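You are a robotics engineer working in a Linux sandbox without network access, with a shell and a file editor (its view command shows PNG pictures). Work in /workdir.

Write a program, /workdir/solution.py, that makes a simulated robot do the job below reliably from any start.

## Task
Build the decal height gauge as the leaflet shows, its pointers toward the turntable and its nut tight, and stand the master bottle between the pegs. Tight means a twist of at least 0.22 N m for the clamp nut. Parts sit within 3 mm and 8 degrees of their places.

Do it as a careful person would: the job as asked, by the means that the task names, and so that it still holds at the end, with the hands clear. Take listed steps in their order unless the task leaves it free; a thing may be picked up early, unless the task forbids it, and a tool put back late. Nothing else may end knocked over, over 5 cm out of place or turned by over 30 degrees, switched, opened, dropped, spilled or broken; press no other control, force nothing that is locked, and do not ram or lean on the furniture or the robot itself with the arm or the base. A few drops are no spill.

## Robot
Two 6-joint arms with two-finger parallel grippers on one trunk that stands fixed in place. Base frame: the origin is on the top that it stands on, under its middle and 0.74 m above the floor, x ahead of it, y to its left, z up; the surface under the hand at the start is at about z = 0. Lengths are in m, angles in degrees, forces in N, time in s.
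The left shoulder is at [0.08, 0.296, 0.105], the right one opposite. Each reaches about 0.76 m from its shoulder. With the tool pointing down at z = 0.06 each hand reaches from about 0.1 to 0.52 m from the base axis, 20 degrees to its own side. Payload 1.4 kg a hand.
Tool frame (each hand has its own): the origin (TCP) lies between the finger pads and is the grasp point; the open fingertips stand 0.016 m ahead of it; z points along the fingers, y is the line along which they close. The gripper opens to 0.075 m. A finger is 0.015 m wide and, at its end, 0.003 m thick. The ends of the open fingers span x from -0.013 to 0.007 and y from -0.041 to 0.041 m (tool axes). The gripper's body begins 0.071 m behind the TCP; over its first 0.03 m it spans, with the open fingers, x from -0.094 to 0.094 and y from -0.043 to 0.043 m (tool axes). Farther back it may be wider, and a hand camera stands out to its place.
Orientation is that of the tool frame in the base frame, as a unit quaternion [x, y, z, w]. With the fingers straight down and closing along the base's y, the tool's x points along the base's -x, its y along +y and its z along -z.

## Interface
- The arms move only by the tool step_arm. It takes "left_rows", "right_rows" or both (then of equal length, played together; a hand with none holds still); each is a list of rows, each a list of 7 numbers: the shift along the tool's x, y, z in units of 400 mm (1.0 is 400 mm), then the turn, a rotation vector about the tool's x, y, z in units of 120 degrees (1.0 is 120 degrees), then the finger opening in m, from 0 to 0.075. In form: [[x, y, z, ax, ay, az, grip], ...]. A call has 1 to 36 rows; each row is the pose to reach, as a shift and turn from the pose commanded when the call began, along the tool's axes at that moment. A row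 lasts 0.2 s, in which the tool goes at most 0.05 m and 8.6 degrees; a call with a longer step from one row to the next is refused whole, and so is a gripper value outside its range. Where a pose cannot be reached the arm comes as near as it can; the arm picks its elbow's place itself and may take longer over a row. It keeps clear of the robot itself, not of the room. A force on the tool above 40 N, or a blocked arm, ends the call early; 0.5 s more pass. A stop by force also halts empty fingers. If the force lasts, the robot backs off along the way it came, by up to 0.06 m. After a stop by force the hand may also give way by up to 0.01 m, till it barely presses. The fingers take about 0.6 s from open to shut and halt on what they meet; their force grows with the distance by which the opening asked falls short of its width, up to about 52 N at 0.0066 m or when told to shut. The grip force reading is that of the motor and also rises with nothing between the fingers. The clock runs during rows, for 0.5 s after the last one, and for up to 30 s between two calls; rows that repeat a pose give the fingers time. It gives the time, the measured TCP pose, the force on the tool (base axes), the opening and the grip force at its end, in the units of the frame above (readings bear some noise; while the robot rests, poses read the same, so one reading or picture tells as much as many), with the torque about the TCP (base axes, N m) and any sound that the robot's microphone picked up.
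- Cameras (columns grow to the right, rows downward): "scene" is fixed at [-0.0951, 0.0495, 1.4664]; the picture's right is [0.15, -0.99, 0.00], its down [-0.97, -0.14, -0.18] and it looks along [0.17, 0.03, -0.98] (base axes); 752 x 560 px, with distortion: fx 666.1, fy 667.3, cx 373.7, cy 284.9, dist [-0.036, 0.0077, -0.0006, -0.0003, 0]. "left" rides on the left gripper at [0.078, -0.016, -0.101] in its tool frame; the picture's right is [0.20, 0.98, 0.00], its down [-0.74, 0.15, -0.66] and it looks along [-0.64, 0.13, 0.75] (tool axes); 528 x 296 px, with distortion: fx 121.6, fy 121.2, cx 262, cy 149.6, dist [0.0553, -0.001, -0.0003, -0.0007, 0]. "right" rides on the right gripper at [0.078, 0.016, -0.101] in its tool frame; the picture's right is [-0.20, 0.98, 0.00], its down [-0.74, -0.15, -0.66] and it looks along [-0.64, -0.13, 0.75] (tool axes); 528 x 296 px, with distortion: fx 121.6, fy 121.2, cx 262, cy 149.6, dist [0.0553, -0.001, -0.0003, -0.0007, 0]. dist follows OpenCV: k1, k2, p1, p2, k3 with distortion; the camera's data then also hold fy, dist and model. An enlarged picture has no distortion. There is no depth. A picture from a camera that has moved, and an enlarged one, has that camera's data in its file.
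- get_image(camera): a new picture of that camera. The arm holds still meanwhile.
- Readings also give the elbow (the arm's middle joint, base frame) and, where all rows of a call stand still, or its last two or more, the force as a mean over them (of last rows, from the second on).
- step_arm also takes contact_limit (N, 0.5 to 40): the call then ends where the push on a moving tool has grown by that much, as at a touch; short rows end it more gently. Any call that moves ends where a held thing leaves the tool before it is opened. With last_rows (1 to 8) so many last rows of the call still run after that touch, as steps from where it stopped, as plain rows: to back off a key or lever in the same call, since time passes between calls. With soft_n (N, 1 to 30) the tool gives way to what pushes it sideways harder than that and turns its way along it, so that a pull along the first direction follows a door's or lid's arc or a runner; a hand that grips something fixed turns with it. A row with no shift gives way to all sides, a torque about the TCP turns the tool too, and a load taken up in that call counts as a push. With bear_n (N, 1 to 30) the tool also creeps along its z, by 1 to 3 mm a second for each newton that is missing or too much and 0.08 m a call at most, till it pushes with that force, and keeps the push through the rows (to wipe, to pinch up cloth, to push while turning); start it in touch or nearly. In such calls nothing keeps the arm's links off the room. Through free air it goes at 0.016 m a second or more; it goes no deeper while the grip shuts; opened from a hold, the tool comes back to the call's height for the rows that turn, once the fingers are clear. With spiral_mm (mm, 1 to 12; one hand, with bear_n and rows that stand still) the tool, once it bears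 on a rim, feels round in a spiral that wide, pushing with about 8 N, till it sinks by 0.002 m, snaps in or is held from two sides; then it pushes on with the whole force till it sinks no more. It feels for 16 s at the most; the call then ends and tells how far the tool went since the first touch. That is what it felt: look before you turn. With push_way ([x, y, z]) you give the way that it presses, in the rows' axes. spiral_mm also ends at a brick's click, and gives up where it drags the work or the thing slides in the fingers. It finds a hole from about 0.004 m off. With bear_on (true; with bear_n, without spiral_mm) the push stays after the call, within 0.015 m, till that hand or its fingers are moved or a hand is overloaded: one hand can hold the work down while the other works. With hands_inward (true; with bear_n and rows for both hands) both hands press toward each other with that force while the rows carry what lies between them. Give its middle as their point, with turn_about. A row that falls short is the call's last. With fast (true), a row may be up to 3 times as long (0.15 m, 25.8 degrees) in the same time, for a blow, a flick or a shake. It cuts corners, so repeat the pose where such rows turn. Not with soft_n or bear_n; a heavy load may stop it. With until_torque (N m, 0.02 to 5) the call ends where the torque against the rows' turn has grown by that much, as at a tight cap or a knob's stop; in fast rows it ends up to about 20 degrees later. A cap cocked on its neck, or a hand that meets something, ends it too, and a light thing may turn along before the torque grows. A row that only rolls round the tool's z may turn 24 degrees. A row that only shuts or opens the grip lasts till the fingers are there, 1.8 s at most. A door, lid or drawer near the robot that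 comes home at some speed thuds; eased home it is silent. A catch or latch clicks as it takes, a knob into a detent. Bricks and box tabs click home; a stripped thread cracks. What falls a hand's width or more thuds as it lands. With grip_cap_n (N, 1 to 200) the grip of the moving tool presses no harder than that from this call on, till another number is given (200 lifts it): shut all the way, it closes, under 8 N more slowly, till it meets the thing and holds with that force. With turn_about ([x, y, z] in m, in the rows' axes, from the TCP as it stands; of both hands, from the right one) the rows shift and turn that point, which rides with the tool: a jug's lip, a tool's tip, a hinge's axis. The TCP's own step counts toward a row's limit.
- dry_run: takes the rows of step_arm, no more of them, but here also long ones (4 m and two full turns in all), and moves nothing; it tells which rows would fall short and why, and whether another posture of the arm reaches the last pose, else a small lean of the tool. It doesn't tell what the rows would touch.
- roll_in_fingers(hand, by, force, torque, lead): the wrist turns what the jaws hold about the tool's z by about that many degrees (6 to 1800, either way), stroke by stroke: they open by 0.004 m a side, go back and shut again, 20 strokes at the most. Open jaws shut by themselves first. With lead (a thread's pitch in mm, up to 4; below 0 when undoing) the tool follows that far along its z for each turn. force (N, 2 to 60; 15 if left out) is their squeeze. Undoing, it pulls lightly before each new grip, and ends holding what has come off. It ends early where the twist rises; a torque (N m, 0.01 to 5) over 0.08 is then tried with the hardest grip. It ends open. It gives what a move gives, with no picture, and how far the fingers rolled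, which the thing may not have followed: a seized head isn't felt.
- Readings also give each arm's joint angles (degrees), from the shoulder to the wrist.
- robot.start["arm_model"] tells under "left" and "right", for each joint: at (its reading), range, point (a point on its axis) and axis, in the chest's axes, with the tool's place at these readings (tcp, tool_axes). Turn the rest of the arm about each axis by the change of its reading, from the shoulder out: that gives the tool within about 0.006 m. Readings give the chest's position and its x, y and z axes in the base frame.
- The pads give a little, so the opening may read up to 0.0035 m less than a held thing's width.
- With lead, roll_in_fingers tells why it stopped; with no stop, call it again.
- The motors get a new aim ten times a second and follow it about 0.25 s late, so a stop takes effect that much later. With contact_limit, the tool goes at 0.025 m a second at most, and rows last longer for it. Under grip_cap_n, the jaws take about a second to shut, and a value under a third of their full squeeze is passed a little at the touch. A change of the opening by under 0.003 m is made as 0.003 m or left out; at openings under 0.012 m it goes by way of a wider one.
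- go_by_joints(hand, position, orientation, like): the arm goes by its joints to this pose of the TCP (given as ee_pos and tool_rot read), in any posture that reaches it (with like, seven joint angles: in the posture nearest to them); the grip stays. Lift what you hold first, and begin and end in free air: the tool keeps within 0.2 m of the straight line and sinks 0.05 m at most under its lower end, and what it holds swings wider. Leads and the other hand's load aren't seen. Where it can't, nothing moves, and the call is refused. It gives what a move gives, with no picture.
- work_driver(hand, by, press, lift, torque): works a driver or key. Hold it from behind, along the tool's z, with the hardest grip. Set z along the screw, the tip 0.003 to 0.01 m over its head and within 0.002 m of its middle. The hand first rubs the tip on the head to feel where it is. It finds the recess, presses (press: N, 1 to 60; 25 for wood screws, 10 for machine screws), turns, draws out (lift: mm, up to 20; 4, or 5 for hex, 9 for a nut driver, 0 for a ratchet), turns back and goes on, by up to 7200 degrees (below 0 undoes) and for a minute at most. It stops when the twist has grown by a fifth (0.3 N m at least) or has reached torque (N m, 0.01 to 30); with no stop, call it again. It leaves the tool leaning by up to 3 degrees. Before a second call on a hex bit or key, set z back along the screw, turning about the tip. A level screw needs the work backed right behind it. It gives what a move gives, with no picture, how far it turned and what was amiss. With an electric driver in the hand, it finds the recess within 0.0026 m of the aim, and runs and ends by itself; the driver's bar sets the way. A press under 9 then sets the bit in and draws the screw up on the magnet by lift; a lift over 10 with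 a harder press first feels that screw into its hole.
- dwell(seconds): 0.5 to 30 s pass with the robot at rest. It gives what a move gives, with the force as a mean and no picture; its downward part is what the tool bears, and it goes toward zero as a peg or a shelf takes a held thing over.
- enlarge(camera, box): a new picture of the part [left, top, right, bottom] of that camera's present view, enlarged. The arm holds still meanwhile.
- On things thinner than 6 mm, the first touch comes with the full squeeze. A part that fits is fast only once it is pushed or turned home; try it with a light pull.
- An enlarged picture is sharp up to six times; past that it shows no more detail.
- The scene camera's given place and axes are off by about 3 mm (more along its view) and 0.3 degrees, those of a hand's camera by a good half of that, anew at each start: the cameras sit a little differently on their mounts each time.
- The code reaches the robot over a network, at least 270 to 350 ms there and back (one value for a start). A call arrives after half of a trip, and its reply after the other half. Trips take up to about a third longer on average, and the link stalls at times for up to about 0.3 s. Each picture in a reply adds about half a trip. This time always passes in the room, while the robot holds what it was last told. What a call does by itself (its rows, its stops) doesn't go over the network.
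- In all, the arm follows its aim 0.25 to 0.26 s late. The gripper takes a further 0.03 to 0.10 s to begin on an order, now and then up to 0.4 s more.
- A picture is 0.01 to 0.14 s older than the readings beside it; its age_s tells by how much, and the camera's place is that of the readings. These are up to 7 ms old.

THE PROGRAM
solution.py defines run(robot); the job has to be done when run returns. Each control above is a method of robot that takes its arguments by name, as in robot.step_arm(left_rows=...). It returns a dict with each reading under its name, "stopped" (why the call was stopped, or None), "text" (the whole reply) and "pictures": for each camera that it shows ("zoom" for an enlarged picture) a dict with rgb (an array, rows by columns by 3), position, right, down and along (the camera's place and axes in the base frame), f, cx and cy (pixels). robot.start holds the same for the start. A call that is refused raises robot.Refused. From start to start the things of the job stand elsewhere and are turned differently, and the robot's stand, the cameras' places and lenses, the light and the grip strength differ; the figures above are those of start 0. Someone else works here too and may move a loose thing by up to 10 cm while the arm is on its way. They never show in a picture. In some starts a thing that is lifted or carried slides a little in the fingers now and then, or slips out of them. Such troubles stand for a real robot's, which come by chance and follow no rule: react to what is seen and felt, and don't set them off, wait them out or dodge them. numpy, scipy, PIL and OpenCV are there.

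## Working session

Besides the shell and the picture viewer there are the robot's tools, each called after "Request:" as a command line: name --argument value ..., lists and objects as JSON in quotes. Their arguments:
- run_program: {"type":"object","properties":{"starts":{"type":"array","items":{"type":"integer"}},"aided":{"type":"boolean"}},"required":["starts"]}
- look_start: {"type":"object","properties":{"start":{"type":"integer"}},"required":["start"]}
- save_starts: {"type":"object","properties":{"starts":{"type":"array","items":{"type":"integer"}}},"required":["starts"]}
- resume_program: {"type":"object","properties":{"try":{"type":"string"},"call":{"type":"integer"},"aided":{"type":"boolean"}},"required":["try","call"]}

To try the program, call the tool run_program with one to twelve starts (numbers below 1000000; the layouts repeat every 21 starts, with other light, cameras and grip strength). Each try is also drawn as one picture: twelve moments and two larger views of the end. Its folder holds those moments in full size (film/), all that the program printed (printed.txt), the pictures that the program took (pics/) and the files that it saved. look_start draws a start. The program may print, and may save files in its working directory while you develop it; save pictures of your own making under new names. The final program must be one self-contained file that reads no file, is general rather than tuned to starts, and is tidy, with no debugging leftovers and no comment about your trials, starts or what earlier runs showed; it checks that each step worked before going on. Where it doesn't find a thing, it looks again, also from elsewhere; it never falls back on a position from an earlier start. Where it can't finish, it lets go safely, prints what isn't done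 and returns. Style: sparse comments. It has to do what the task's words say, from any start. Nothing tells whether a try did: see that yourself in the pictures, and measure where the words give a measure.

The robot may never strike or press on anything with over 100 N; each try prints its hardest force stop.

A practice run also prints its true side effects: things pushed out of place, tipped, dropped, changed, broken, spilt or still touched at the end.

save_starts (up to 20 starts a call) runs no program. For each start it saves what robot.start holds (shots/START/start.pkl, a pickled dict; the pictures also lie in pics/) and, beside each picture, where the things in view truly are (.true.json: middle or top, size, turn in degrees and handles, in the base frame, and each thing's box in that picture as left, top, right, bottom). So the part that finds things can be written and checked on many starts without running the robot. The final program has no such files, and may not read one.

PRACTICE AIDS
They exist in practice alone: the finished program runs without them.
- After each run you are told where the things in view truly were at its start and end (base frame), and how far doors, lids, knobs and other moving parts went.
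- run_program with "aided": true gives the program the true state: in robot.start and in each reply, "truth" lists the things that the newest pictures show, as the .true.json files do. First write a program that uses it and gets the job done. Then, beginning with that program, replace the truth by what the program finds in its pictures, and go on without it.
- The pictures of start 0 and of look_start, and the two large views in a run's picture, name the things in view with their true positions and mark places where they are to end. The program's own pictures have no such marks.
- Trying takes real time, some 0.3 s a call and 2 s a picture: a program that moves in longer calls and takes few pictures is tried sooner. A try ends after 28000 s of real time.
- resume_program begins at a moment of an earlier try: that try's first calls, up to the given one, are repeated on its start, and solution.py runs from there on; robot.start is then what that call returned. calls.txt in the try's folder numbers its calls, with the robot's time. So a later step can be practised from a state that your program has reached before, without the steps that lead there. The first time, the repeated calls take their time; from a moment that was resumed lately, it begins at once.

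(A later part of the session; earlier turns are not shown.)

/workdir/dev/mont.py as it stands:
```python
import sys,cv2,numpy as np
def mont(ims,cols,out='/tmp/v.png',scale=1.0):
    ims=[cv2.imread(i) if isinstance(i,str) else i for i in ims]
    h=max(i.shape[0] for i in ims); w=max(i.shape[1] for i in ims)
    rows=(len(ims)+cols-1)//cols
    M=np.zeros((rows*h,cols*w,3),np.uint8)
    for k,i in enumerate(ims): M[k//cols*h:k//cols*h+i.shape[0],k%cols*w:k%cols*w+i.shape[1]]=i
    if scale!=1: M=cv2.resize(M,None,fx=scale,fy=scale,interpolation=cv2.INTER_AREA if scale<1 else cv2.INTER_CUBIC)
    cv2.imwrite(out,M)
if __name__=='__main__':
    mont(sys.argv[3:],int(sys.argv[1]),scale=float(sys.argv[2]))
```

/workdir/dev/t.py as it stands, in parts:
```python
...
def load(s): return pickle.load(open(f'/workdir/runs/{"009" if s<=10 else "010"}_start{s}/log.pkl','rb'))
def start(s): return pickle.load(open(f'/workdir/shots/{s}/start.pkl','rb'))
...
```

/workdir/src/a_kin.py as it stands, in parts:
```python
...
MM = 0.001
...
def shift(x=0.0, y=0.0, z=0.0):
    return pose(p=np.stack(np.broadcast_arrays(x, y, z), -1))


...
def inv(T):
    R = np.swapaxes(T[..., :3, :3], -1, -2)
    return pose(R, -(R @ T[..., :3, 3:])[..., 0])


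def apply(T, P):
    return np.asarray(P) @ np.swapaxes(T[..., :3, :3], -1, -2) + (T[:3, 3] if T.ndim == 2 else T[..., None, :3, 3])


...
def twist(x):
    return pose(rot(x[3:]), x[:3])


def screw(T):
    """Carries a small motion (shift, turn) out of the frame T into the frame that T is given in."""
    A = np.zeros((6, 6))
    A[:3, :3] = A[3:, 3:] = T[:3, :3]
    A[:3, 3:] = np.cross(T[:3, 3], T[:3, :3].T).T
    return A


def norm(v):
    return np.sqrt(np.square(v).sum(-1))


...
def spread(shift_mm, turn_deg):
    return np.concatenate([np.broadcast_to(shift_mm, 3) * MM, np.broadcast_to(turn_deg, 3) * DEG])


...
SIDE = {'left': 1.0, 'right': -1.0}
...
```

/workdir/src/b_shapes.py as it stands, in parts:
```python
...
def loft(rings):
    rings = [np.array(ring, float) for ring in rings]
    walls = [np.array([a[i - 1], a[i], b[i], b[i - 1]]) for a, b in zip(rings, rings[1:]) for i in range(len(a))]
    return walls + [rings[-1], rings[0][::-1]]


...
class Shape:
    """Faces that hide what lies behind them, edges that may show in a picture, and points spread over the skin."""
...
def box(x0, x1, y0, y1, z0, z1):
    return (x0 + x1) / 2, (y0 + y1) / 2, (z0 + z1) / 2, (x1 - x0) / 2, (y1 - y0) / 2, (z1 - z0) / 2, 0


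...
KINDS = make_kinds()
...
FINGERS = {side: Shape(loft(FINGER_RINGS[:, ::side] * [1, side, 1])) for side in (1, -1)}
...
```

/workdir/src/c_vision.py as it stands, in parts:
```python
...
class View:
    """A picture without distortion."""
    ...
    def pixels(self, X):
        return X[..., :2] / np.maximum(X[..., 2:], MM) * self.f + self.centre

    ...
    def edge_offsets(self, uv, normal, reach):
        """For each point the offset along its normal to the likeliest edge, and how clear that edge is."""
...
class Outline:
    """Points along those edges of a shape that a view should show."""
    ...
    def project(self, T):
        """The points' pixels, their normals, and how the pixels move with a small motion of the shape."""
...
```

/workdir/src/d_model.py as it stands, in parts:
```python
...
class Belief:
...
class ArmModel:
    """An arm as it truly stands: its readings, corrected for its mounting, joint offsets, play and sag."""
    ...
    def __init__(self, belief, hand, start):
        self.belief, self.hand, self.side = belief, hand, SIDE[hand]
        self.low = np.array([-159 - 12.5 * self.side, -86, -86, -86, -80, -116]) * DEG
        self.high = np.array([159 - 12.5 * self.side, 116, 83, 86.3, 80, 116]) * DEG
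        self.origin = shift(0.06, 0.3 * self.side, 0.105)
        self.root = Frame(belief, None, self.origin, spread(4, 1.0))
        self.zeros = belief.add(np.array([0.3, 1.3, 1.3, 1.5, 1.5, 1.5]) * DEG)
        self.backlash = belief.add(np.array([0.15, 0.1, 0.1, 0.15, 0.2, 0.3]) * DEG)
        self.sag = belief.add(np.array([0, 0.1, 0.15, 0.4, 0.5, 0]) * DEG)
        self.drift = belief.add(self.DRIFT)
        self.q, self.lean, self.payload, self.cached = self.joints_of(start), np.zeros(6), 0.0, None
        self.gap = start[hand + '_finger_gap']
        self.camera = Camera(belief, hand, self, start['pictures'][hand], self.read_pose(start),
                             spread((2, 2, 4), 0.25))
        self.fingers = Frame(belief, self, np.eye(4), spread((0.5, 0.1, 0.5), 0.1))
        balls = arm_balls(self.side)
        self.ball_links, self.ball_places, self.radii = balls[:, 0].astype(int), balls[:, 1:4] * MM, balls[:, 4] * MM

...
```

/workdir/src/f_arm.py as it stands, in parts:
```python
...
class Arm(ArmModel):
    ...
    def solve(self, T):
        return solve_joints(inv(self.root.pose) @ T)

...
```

View /tmp/v.png

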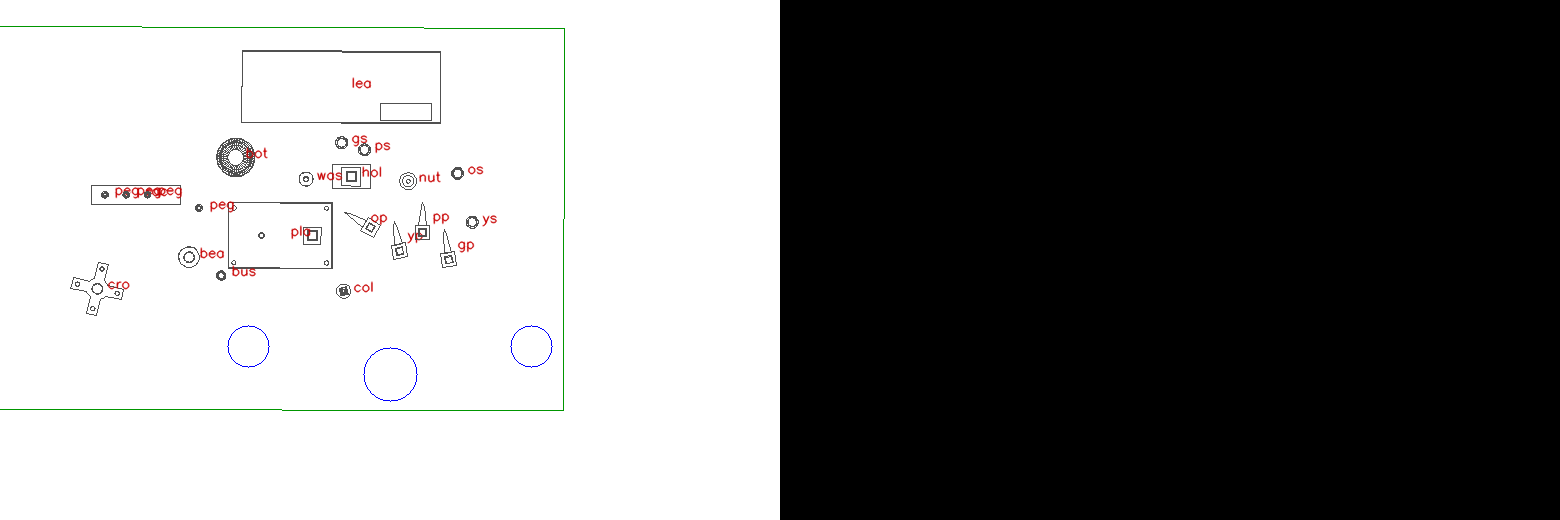

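Request:
run_program --starts '[13,34]'

```text
start 13: the program ran to its end; ended at 152 s after 90 calls; force stops 0; side effects: none; picture: runs/015_start13/film.png
truly, at the start (base frame, m): bronze bush middle [0.209, 0.357, 0.011], turned -165.0 degrees; thrust bearing middle [0.248, 0.425, 0.006], turned -18.0 degrees; turntable cross middle [0.181, 0.619, 0.007], turned 122.0 degrees; centring peg middle [0.38, 0.603, 0.017], turned -90.0 degrees; centring peg middle [0.38, 0.558, 0.017], turned -90.0 degrees; centring peg middle [0.38, 0.513, 0.017], turned -90.0 degrees; centring peg middle [0.352, 0.404, 0.014], turned -121.0 degrees; square column middle [0.176, 0.098, 0.103], turned -170.0 degrees; yellow spacer middle [0.322, -0.174, 0.008], turned 46.0 degrees; yellow pointer middle [0.285, -0.016, 0.006], turned -170.0 degrees; green spacer middle [0.49, 0.102, 0.014], turned -57.0 degrees; green pointer middle [0.267, -0.121, 0.006], turned -172.0 degrees; orange spacer middle [0.425, -0.143, 0.023], turned 39.0 degrees; orange pointer middle [0.323, 0.062, 0.006], turned -121.0 degrees; purple spacer middle [0.475, 0.054, 0.01], turned -85.0 degrees; purple pointer middle [0.325, -0.069, 0.006], turned -180.0 degrees
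truly, at the end (base frame, m): bronze bush middle [0.209, 0.357, 0.011], turned -165.0 degrees; thrust bearing middle [0.248, 0.425, 0.006], turned -18.0 degrees; turntable cross middle [0.181, 0.619, 0.007], turned 122.0 degrees; centring peg middle [0.38, 0.603, 0.017], turned -90.0 degrees; centring peg middle [0.38, 0.558, 0.017], turned -90.0 degrees; centring peg middle [0.38, 0.513, 0.017], turned -90.0 degrees; centring peg middle [0.352, 0.404, 0.014], turned -121.0 degrees; square column middle [0.176, 0.098, 0.103], turned -170.0 degrees; yellow spacer middle [0.322, -0.174, 0.008], turned 46.0 degrees; yellow pointer middle [0.285, -0.016, 0.006], turned -170.0 degrees; green spacer middle [0.49, 0.102, 0.014], turned -57.0 degrees; green pointer middle [0.267, -0.121, 0.006], turned -172.0 degrees; orange spacer middle [0.425, -0.143, 0.023], turned 39.0 degrees; orange pointer middle [0.323, 0.062, 0.006], turned -121.0 degrees; purple spacer middle [0.475, 0.054, 0.01], turned -85.0 degrees; purple pointer middle [0.325, -0.069, 0.006], turned -180.0 degrees

start 34: the program ran to its end; ended at 160 s after 100 calls; force stops 0; side effects: none; picture: runs/015_start34/film.png
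truly, at the start (base frame, m): bronze bush middle [0.209, 0.357, 0.011], turned -165.0 degrees; thrust bearing middle [0.248, 0.425, 0.006], turned -18.0 degrees; turntable cross middle [0.181, 0.619, 0.007], turned 122.0 degrees; centring peg middle [0.38, 0.603, 0.017], turned -90.0 degrees; centring peg middle [0.38, 0.558, 0.017], turned -90.0 degrees; centring peg middle [0.38, 0.513, 0.017], turned -90.0 degrees; centring peg middle [0.352, 0.404, 0.014], turned -121.0 degrees; square column middle [0.176, 0.098, 0.103], turned -170.0 degrees; yellow spacer middle [0.322, -0.174, 0.008], turned 46.0 degrees; yellow pointer middle [0.285, -0.016, 0.006], turned -170.0 degrees; green spacer middle [0.49, 0.102, 0.014], turned -57.0 degrees; green pointer middle [0.267, -0.121, 0.006], turned -172.0 degrees; orange spacer middle [0.425, -0.143, 0.023], turned 39.0 degrees; orange pointer middle [0.323, 0.062, 0.006], turned -121.0 degrees; purple spacer middle [0.475, 0.054, 0.01], turned -85.0 degrees; purple pointer middle [0.325, -0.069, 0.006], turned -180.0 degrees
truly, at the end (base frame, m): bronze bush middle [0.209, 0.357, 0.011], turned -165.0 degrees; thrust bearing middle [0.248, 0.425, 0.006], turned -18.0 degrees; turntable cross middle [0.181, 0.619, 0.007], turned 122.0 degrees; centring peg middle [0.38, 0.603, 0.017], turned -90.0 degrees; centring peg middle [0.38, 0.558, 0.017], turned -90.0 degrees; centring peg middle [0.38, 0.513, 0.017], turned -90.0 degrees; centring peg middle [0.352, 0.404, 0.014], turned -121.0 degrees; square column middle [0.176, 0.098, 0.103], turned -170.0 degrees; yellow spacer middle [0.322, -0.174, 0.008], turned 46.0 degrees; yellow pointer middle [0.285, -0.016, 0.006], turned -170.0 degrees; green spacer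 middle [0.49, 0.102, 0.014], turned -57.0 degrees; green pointer middle [0.267, -0.121, 0.006], turned -172.0 degrees; orange spacer middle [0.425, -0.143, 0.023], turned 39.0 degrees; orange pointer middle [0.323, 0.062, 0.006], turned -121.0 degrees; purple spacer middle [0.475, 0.054, 0.01], turned -85.0 degrees; purple pointer middle [0.325, -0.069, 0.006], turned -180.0 degrees
```

```bash
cd /workdir; for d in runs/015*; do echo $d; grep -E "TOUCH|cam|!!|Trouble|Error" $d/log.txt | cut -c1-200; done; grep "see left" runs/015_start13/log.txt | cut -c1-200 | head -14
```

```text
runs/015_start13
  41   54.0 cam [ 2.3  1.3  3.9  3.6  3.8 -1.5] fing [-0.3  0.   0.3 -0.3  1.6  0.3]
  45   66.8 TOUCH tilt 0 aim 1.0 finger 2.8 cam 112.0 [1.5, 1.0, 0.3]
  46   69.5 TOUCH tilt 0 aim -4.0 finger 2.3 cam 111.0 [0.6, 0.4, 2.3]
  52   80.2 TOUCH tilt 10 aim 1.0 finger 2.4 cam 96.3 [-0.8, -1.3, 0.4]
  53   82.9 TOUCH tilt 10 aim -4.0 finger 2.1 cam 95.6 [-0.1, -2.3, 3.3]
  59   93.8 TOUCH tilt 28 aim 1.0 finger 3.0 cam 59.9 [0.5, 1.4, 1.5]
  60   96.5 TOUCH tilt 28 aim -4.0 finger 2.6 cam 58.5 [-1.8, -3.1, 5.0]
  66  107.7 TOUCH tilt 47 aim 1.0 finger 15.5 cam 22.5 [-7.5, -8.6, 10.0]
  72  118.0 TOUCH tilt 52 aim 4.6 finger 3.3 cam 0.6 [0.9, 1.8, -0.6]
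  73  120.6 TOUCH tilt 52 aim -0.4 finger 3.3 cam -1.1 [-0.7, -1.1, 1.1]
  79  131.0 TOUCH tilt 57 aim 17.8 finger 15.4 cam -0.2 [0.5, 0.0, -0.7]
  80  133.6 TOUCH tilt 57 aim 12.8 finger 14.9 cam -1.6 [-0.6, -0.1, 2.0]
  81  136.5 TOUCH tilt 57 aim 4.8 finger 15.7 cam -1.8 [-3.4, -3.0, 9.3]
  87  147.1 TOUCH tilt 63 aim 33.6 finger 32.0 cam -0.1 [-0.1, 0.5, -0.8]
  88  149.7 TOUCH tilt 63 aim 28.6 finger 32.4 cam -0.9 [-2.0, -0.4, 1.1]
  90  151.9 cam [ 2.8  1.1  3.9  3.5  0.7 -2.7] fing [-0.1  0.   0.1  0.5  1.6  0.3]
runs/015_start34
  52   63.9 cam [ 1.8  0.6  2.8  5.5 -1.3 -0.4] fing [-0.3  0.   0.2 -0.1  0.5  0. ]
  56   76.5 TOUCH tilt 0 aim 1.0 finger 8.7 cam 117.7 [0.2, -1.4, 3.9]
  62   87.0 TOUCH tilt 10 aim 1.0 finger 4.6 cam 97.1 [-1.8, -1.1, 2.2]
  68   97.9 TOUCH tilt 28 aim 1.0 finger 3.9 cam 60.8 [-1.4, -1.9, 2.1]
  69  100.6 TOUCH tilt 28 aim -4.0 finger 3.6 cam 59.6 [-4.7, -2.8, 5.5]
  75  111.4 TOUCH tilt 47 aim 1.0 finger 4.0 cam 12.2 [-1.5, -2.1, 0.0]
  81  122.1 TOUCH tilt 52 aim 4.6 finger 4.4 cam 0.8 [0.3, -0.3, 0.0]
  82  124.8 TOUCH tilt 52 aim -0.4 finger 3.4 cam -1.9 [0.6, -1.0, 0.4]
  88  135.2 TOUCH tilt 57 aim 17.8 finger 16.0 cam 0.3 [-0.4, 0.5, -1.2]
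  89  137.8 TOUCH tilt 57 aim 12.8 finger 14.5 cam -2.1 [-1.5, -0.8, 0.8]
  90  140.7 TOUCH tilt 57 aim 4.8 finger 15.7 cam -2.7 [-3.5, -3.2, 9.4]
  96  151.5 TOUCH tilt 63 aim 33.6 finger 31.4 cam -1.2 [0.4, 0.0, -1.0]
  97  154.1 TOUCH tilt 63 aim 28.6 finger 31.1 cam -1.9 [-0.3, -0.1, 1.2]
  98  157.0 TOUCH tilt 63 aim 20.6 finger 32.4 cam -2.2 [-3.8, -4.6, 11.3]
 100  159.4 cam [ 2.6  0.2  3.3  3.4 -5.6 -2.2] fing [ 0.2  0.   0.3  0.1 -0.5  0.5]
  25   27.9     see left z1.3 plate 0.67/1.0; bearing 0.24/1.0; peg 2 0.27/1.0 fing [0.67, 0.67] 0.1s
  26   27.9     see left z2.1 plate 0.59/0.6; peg 4 0.12/0.8 fing [0.63, 0.59] 0.1s
  28   32.7     see left z1.3 plate 0.43/0.9 fing [0.66, 0.67] 0.1s
  29   32.7     see left z4.0 plate 0.43/0.2; washer 0.27/1.0 fing [0.61, 0.63] 0.1s
  31   39.4     see left z1.3 plate 0.46/0.4; cross 0.36/0.9 fing [0.65, 0.68] 0.1s
  32   39.4     see left z4.1 plate 0.51/0.1 fing [0.63, 0.65] 0.1s
  34   44.7     see left z1.3 plate 0.55/0.7; yellow pointer 0.33/1.0; purple pointer 0.30/1.0 fing [0.68, 0.67] 0.1s
  35   44.7     see left z3.5 plate 0.54/0.3 fing [0.6, 0.69] 0.1s
  37   49.2     see left z1.3 plate 0.45/0.4; orange pointer 0.35/0.9 fing [0.67, 0.69] 0.1s
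  38   49.2     see left z3.2 plate 0.41/0.3; holder 0.40/0.9; orange pointer 0.35/0.9; nut 0.33/0.7 fing [0.62, 0.65] 0.1s
  40   54.0     see left z1.3 plate 0.36/0.8; rack 0.23/0.9 fing [0.71, 0.72] 0.1s
  41   54.0     see left z1.6 plate 0.37/0.7; rack 0.09/0.7 fing [0.74, 0.69] 0.1s
  44   63.4     see left z1.3  fing [0.75, 0.63] 0.0s
  47   69.5     see left z4.3  fing [0.62, 0.54] 0.0s
```

```bash
cd /workdir; cat > dev/rv.py <<'E'
from t import *
def views(run):
    d=glob.glob(f'/workdir/runs/{run}')[0]; pics=sorted(glob.glob(d+'/pics/*_zoom.png')); out={}
    with open(d+'/views.pkl','rb') as f:
        while True:
            try: e=pickle.load(f)
            except EOFError: break
            e['png']=pics[e['k']-1]; out[e['n']]=e
    return out
def view_of(e): return View(None,cv2.imread(e['png'])[...,::-1].copy(),e['f'],e['centre'])
def draw(e,shapes,s=2,box=None):
    v=view_of(e); im=cv2.resize(np.ascontiguousarray(v.rgb[...,::-1]),None,fx=s,fy=s,interpolation=cv2.INTER_CUBIC); im=(255*(im/255.)**0.7).astype(np.uint8)
    for sh,T in shapes:
        T=inv(e['eye'])@T; o=Outline(v,sh,T)
        for p in v.pixels(apply(T,o.P)): cv2.circle(im,tuple(np.round(((p+0.5)*s-0.5)*16).astype(int).tolist()),10,(0,255,255),-1,cv2.LINE_AA,4)
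    if box: im=im[box[1]*s:box[3]*s,box[0]*s:box[2]*s]
    return im
def fing(e):
    T,g=e['arms'][e['cam']=='right']; return [(FINGERS[s],T@shift(y=s*g/2)) for s in (1,-1)]
E
cd dev; python - <<'E'
from rv import *
V=views('015_start13'); print(list(V))
mont([draw(V[n],fing(V[n]),2,(70,0,460,296)) for n in (47,54)]+[draw(V[n],[(KINDS['plate'].shape,V[n]['poses']['plate'])],2,(70,0,460,296)) for n in (29,38)],2)
E
```

```text
[9, 22, 25, 26, 28, 29, 31, 32, 34, 35, 37, 38, 40, 41, 44, 47, 51, 54, 58, 61, 65, 67, 71, 74, 78, 82, 86, 89]
```

View /tmp/v.png

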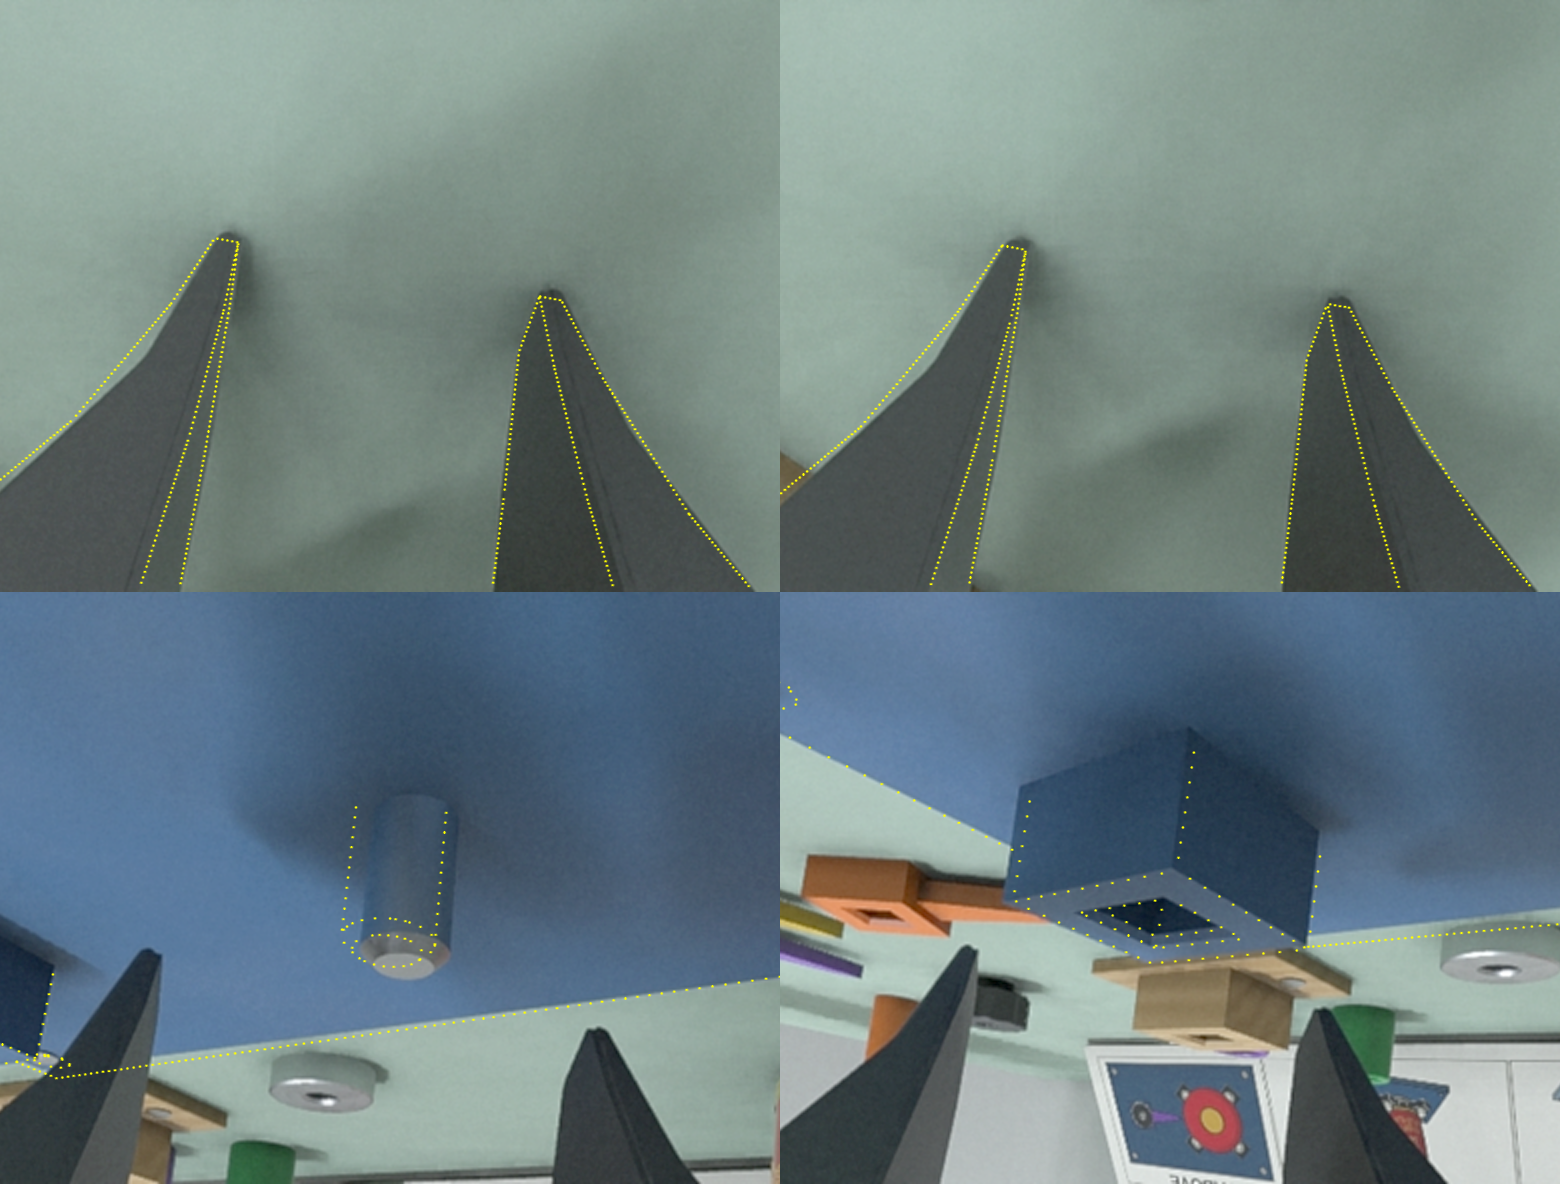

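```bash
cd /workdir/dev; python - <<'E'
from rv import *
def br(f,box,s,g=0.45):
    im=cv2.imread(f)[box[1]:box[3],box[0]:box[2]]; im=cv2.resize(im,None,fx=s,fy=s,interpolation=cv2.INTER_CUBIC); return (255*np.clip(im/140.,0,1)**g).astype(np.uint8)
V=views('015_start13')
a=br('/workdir/runs/014_start13/pics/037_zoom.png',(60,50,460,296),2,0.7)
b=br(V[47]['png'],(60,50,460,296),2,0.7)
c=br(V[44]['png'],(170,110,370,296),4,0.7)[:492]
d=br(V[38]['png'],(140,170,240,232),8,0.7)
mont([a,b,c,d],2)
l=load(3); print(len(l),[(e.get('cam'),e['r']['pictures']['zoom']['f']) for e in l[11:]])
E
```

```text
17 [('left', 129.8), ('left', 247.3), ('left', 257.1), ('right', 129.8), ('right', 247.3), ('right', 257.1)]
```

View /tmp/v.png

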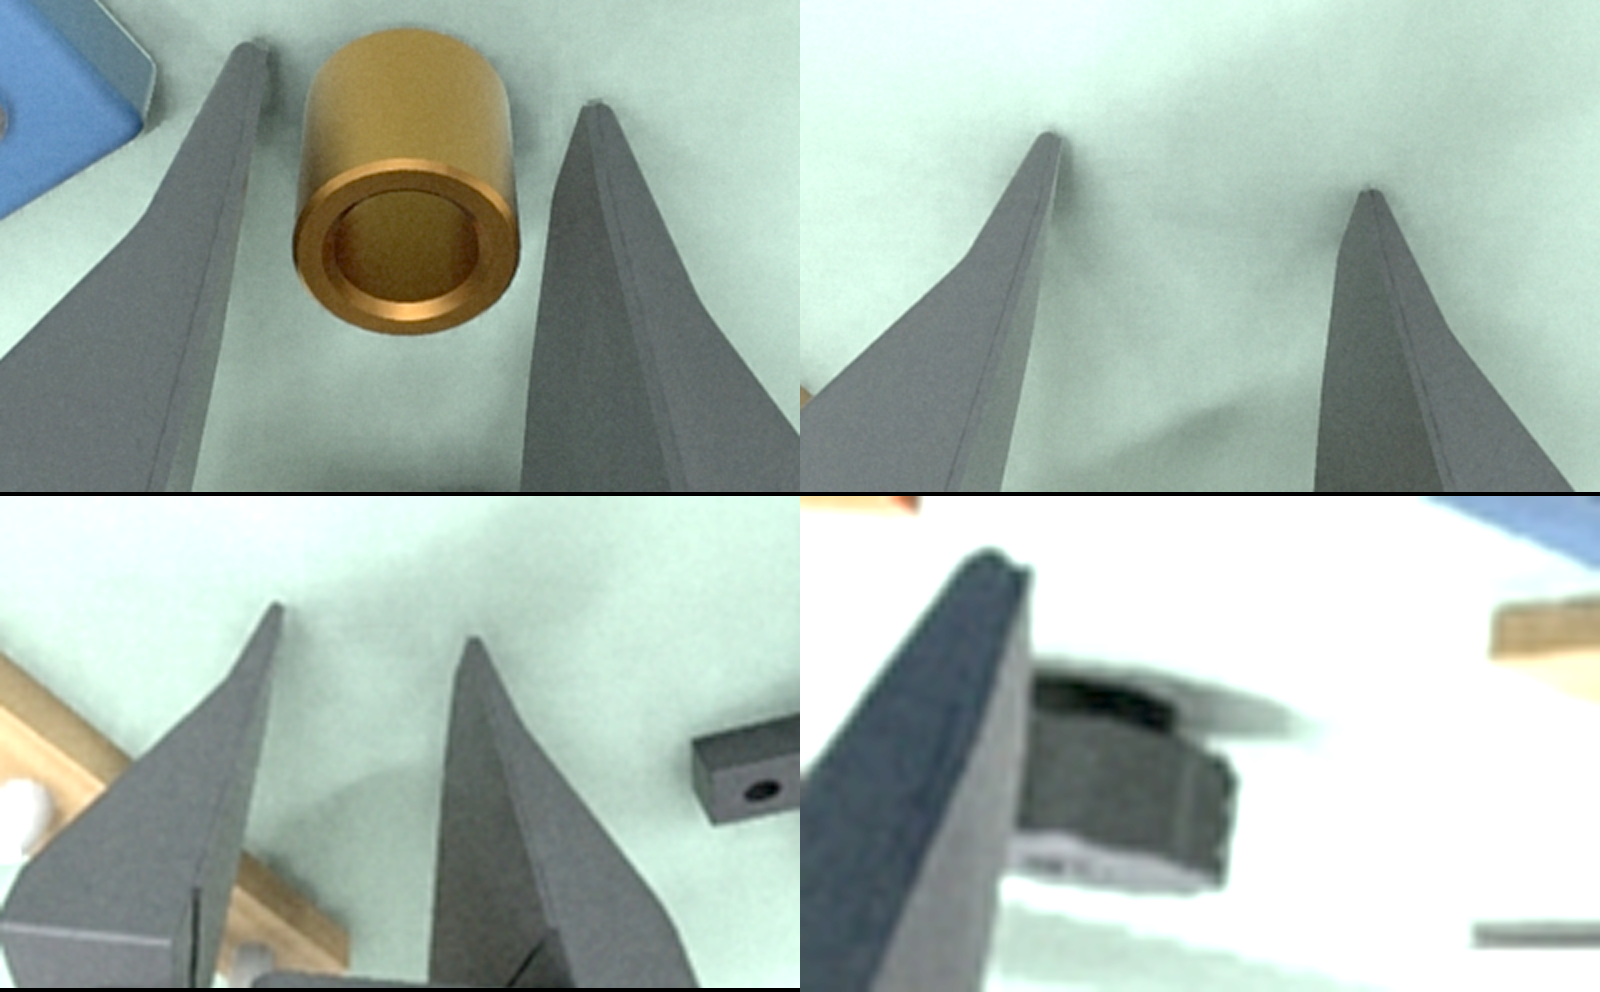

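```bash
cd /workdir/dev; cat > fing.py <<'E'
from rv import *
def mounts(st):
    B=Belief(); return {h:ArmModel(B,h,st).camera.local for h in SIDE}
D=[]; M={}
for s in LAY:
    m=mounts(start(s)); l=load(s)
    for h in SIDE: M[s,h]=m[h]
    for e in l[11:]:
        p=e['r']['pictures']['zoom']
        if p['f']>200: D.append(((s,e['cam']),mk(p,None),l[0]['r'][e['cam']+'_finger_gap']))
for s in (13,34):
    ck=pickle.load(open(glob.glob(f'/workdir/runs/015_start{s}/ck*end.pkl')[0],'rb')); st=ck['st']['leftcam']; M[s,'left']=st['pivot']@st['rest']
    for e in views(f'015_start{s}').values():
        if e['cam']=='left': D.append(((s,'left'),view_of(e),e['arms'][0][1]))
for f in sorted(glob.glob('/workdir/runs/014_start13/pics/*_zoom.png')): pass
print(len(D),sorted({round(d[2],4) for d in D}))
cams=list(M); X=np.zeros((len(cams),6))
th=np.array([(-61,-88,8,2,24),(-42,-62,8,2,21),(-8,-23,7.5,0.5,6.5),(4,-12,7,0.2,4.7),(16,-3,6.5,0,2.8)],float); th0=th.copy()
sig=np.array([(0.01,3,1,1,3),(2,5,2,2,3),(4,5,2,1,2),(4,5,2,1,2),(2,3,2,0.7,1)])
def rings(th,side): return np.array([[(x0,y0,z),(x1,y0,z),(x1,y1,z),(x0,y1,z)] for z,x0,x1,y0,y1 in th])*[1,side,1]
segs=[(i*4+k,i*4+4+k) for i in range(len(th)-1) for k in range(4)]+[(len(th)*4-4+k,len(th)*4-4+(k+1)%4) for k in range(4)]; segs=np.array(segs)
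for it,reach in enumerate((8,8,6,5,4,3,3,2.5,2.5,2.5)):
    n=th.size; H=np.zeros((n+X.size,)*2); g=np.zeros(len(H)); res=[]
    sh={sd:Shape(loft(rings(th,sd)[:,::sd])) for sd in (1,-1)}
    for cam,v,gap in D:
        c=cams.index(cam); eye=M[cam]@twist(X[c])
        for sd in (1,-1):
            T=inv(eye)@shift(y=sd*gap/2); o=Outline(v,sh[sd],T); k=(o.weight>0.9)&(o.P[:,2]>-0.040)
            if k.sum()<10: continue
            o.P,o.way,o.weight=o.P[k],o.way[k],o.weight[k]; uv,nrm,F=o.project(T); off,clear=v.edge_offsets(uv,nrm,reach*max(1,v.f/400))
            R=rings(th,sd).reshape(-1,3)*MM; a,b=R[segs[:,0]],R[segs[:,1]]; t=np.clip(((o.P[:,None]-a)*(b-a)).sum(-1)/np.square(b-a).sum(-1),0,1); d=norm(a+(b-a)*t[...,None]-o.P[:,None]); j=d.argmin(1); t=t[np.arange(len(j)),j]
            Jn=(nrm[:,None]@F)[:,0]; J=np.zeros((len(uv),n+6))
            for q in range(n):
                e=np.zeros(n); e[q]=1; dR=rings(e.reshape(th.shape),sd).reshape(-1,3)*MM
                J[:,q]=((dR[segs[j,0]]*(1-t[:,None])+dR[segs[j,1]]*t[:,None])*Jn[:,:3]).sum(1)
            J[:,n:]=-Jn@screw(inv(T)); w=clear/(1+(off/(0.35*reach))**2)**2/1.0**2*min(1,40/len(uv))*(d.min(1)<1e-5)
            ix=np.r_[:n,n+6*c:n+6*c+6]; H[np.ix_(ix,ix)]+=J.T@(J*w[:,None]); g[ix]+=J.T@(w*off); res+=list(off[clear>0.5])
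    pr=np.r_[1/sig.ravel()**2,np.tile(1/spread((1.7,1.7,3.4),0.17)**2,len(cams))]; dx=np.linalg.solve(H+np.diag(pr),g-pr*np.r_[(th-th0).ravel(),X.ravel()])
    th+=dx[:n].reshape(th.shape); X+=dx[n:].reshape(X.shape); print(it,np.median(np.abs(res)),len(res))
print(th); print(np.sqrt(np.diag(np.linalg.inv(H+np.diag(pr)))[:n]).reshape(th.shape))
for h in SIDE: k=[i for i,c in enumerate(cams) if c[1]==h]; print(h,X[k].mean(0)*1000,X[k].std(0)*1000)
for s in (13,34): i=cams.index((s,'left')); print(s,M[s,'left'][:3,:3]@X[i,:3]*1000,X[i,3:]*1000)
ims=[]
for cam,v,gap in [D[0],D[2],D[-1],D[-23]]:
    eye=M[cam]@twist(X[cams.index(cam)]); im=cv2.resize(np.ascontiguousarray(v.rgb[...,::-1]),None,fx=1.5,fy=1.5,interpolation=cv2.INTER_CUBIC)
    for sd in (1,-1):
        T=inv(eye)@shift(y=sd*gap/2); o=Outline(v,sh[sd],T)
        for p in v.pixels(apply(T,o.P)): cv2.circle(im,tuple(np.round(((p+0.5)*1.5-0.5)*16).astype(int).tolist()),8,(0,255,255),-1,cv2.LINE_AA,4)
    ims.append(im)
mont(ims,2)
E
python fing.py
```

```text
136 [0.0399, 0.04, 0.0599, 0.0601, 0.0748, 0.0749, 0.075, 0.0751]
0 2.4641607563788694 19218
1 0.8587162871699294 20055
2 0.3960453358774021 19893
3 0.24297014374976006 19868
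4 0.2083046758244093 20311
5 0.27444336310100664 20298
6 0.15898914134492562 20368
7 0.15464573105235818 20353
8 0.14970780844327056 20355
9 0.1465503983690343 20377
[[-61.   -88.     8.     2.    24.  ]
 [-42.64 -57.96   5.84   3.26  20.28]
 [-12.46 -29.95   5.97   1.22   7.55]
 [  0.4  -17.36   5.9    0.15   5.27]
 [ 14.8   -4.82   5.85   0.25   2.75]]
[[0.01 3.   1.   1.   3.  ]
 [1.81 1.83 0.39 0.17 0.79]
 [0.44 0.52 0.37 0.08 0.08]
 [0.71 0.64 0.36 0.06 0.13]
 [0.42 0.39 0.36 0.05 0.06]]
left [ 0.43 -0.52 -0.1  -0.23  0.6   0.64] [1.31 1.32 2.37 1.12 1.01 1.29]
right [ 0.38  0.27 -0.14  0.16  0.45 -0.59] [1.07 1.27 1.87 1.   0.67 1.72]
13 [2.22 0.07 1.15] [-1.23  3.81  0.79]
34 [ 0.58 -0.49  0.88] [-3.5   1.55 -0.53]
```

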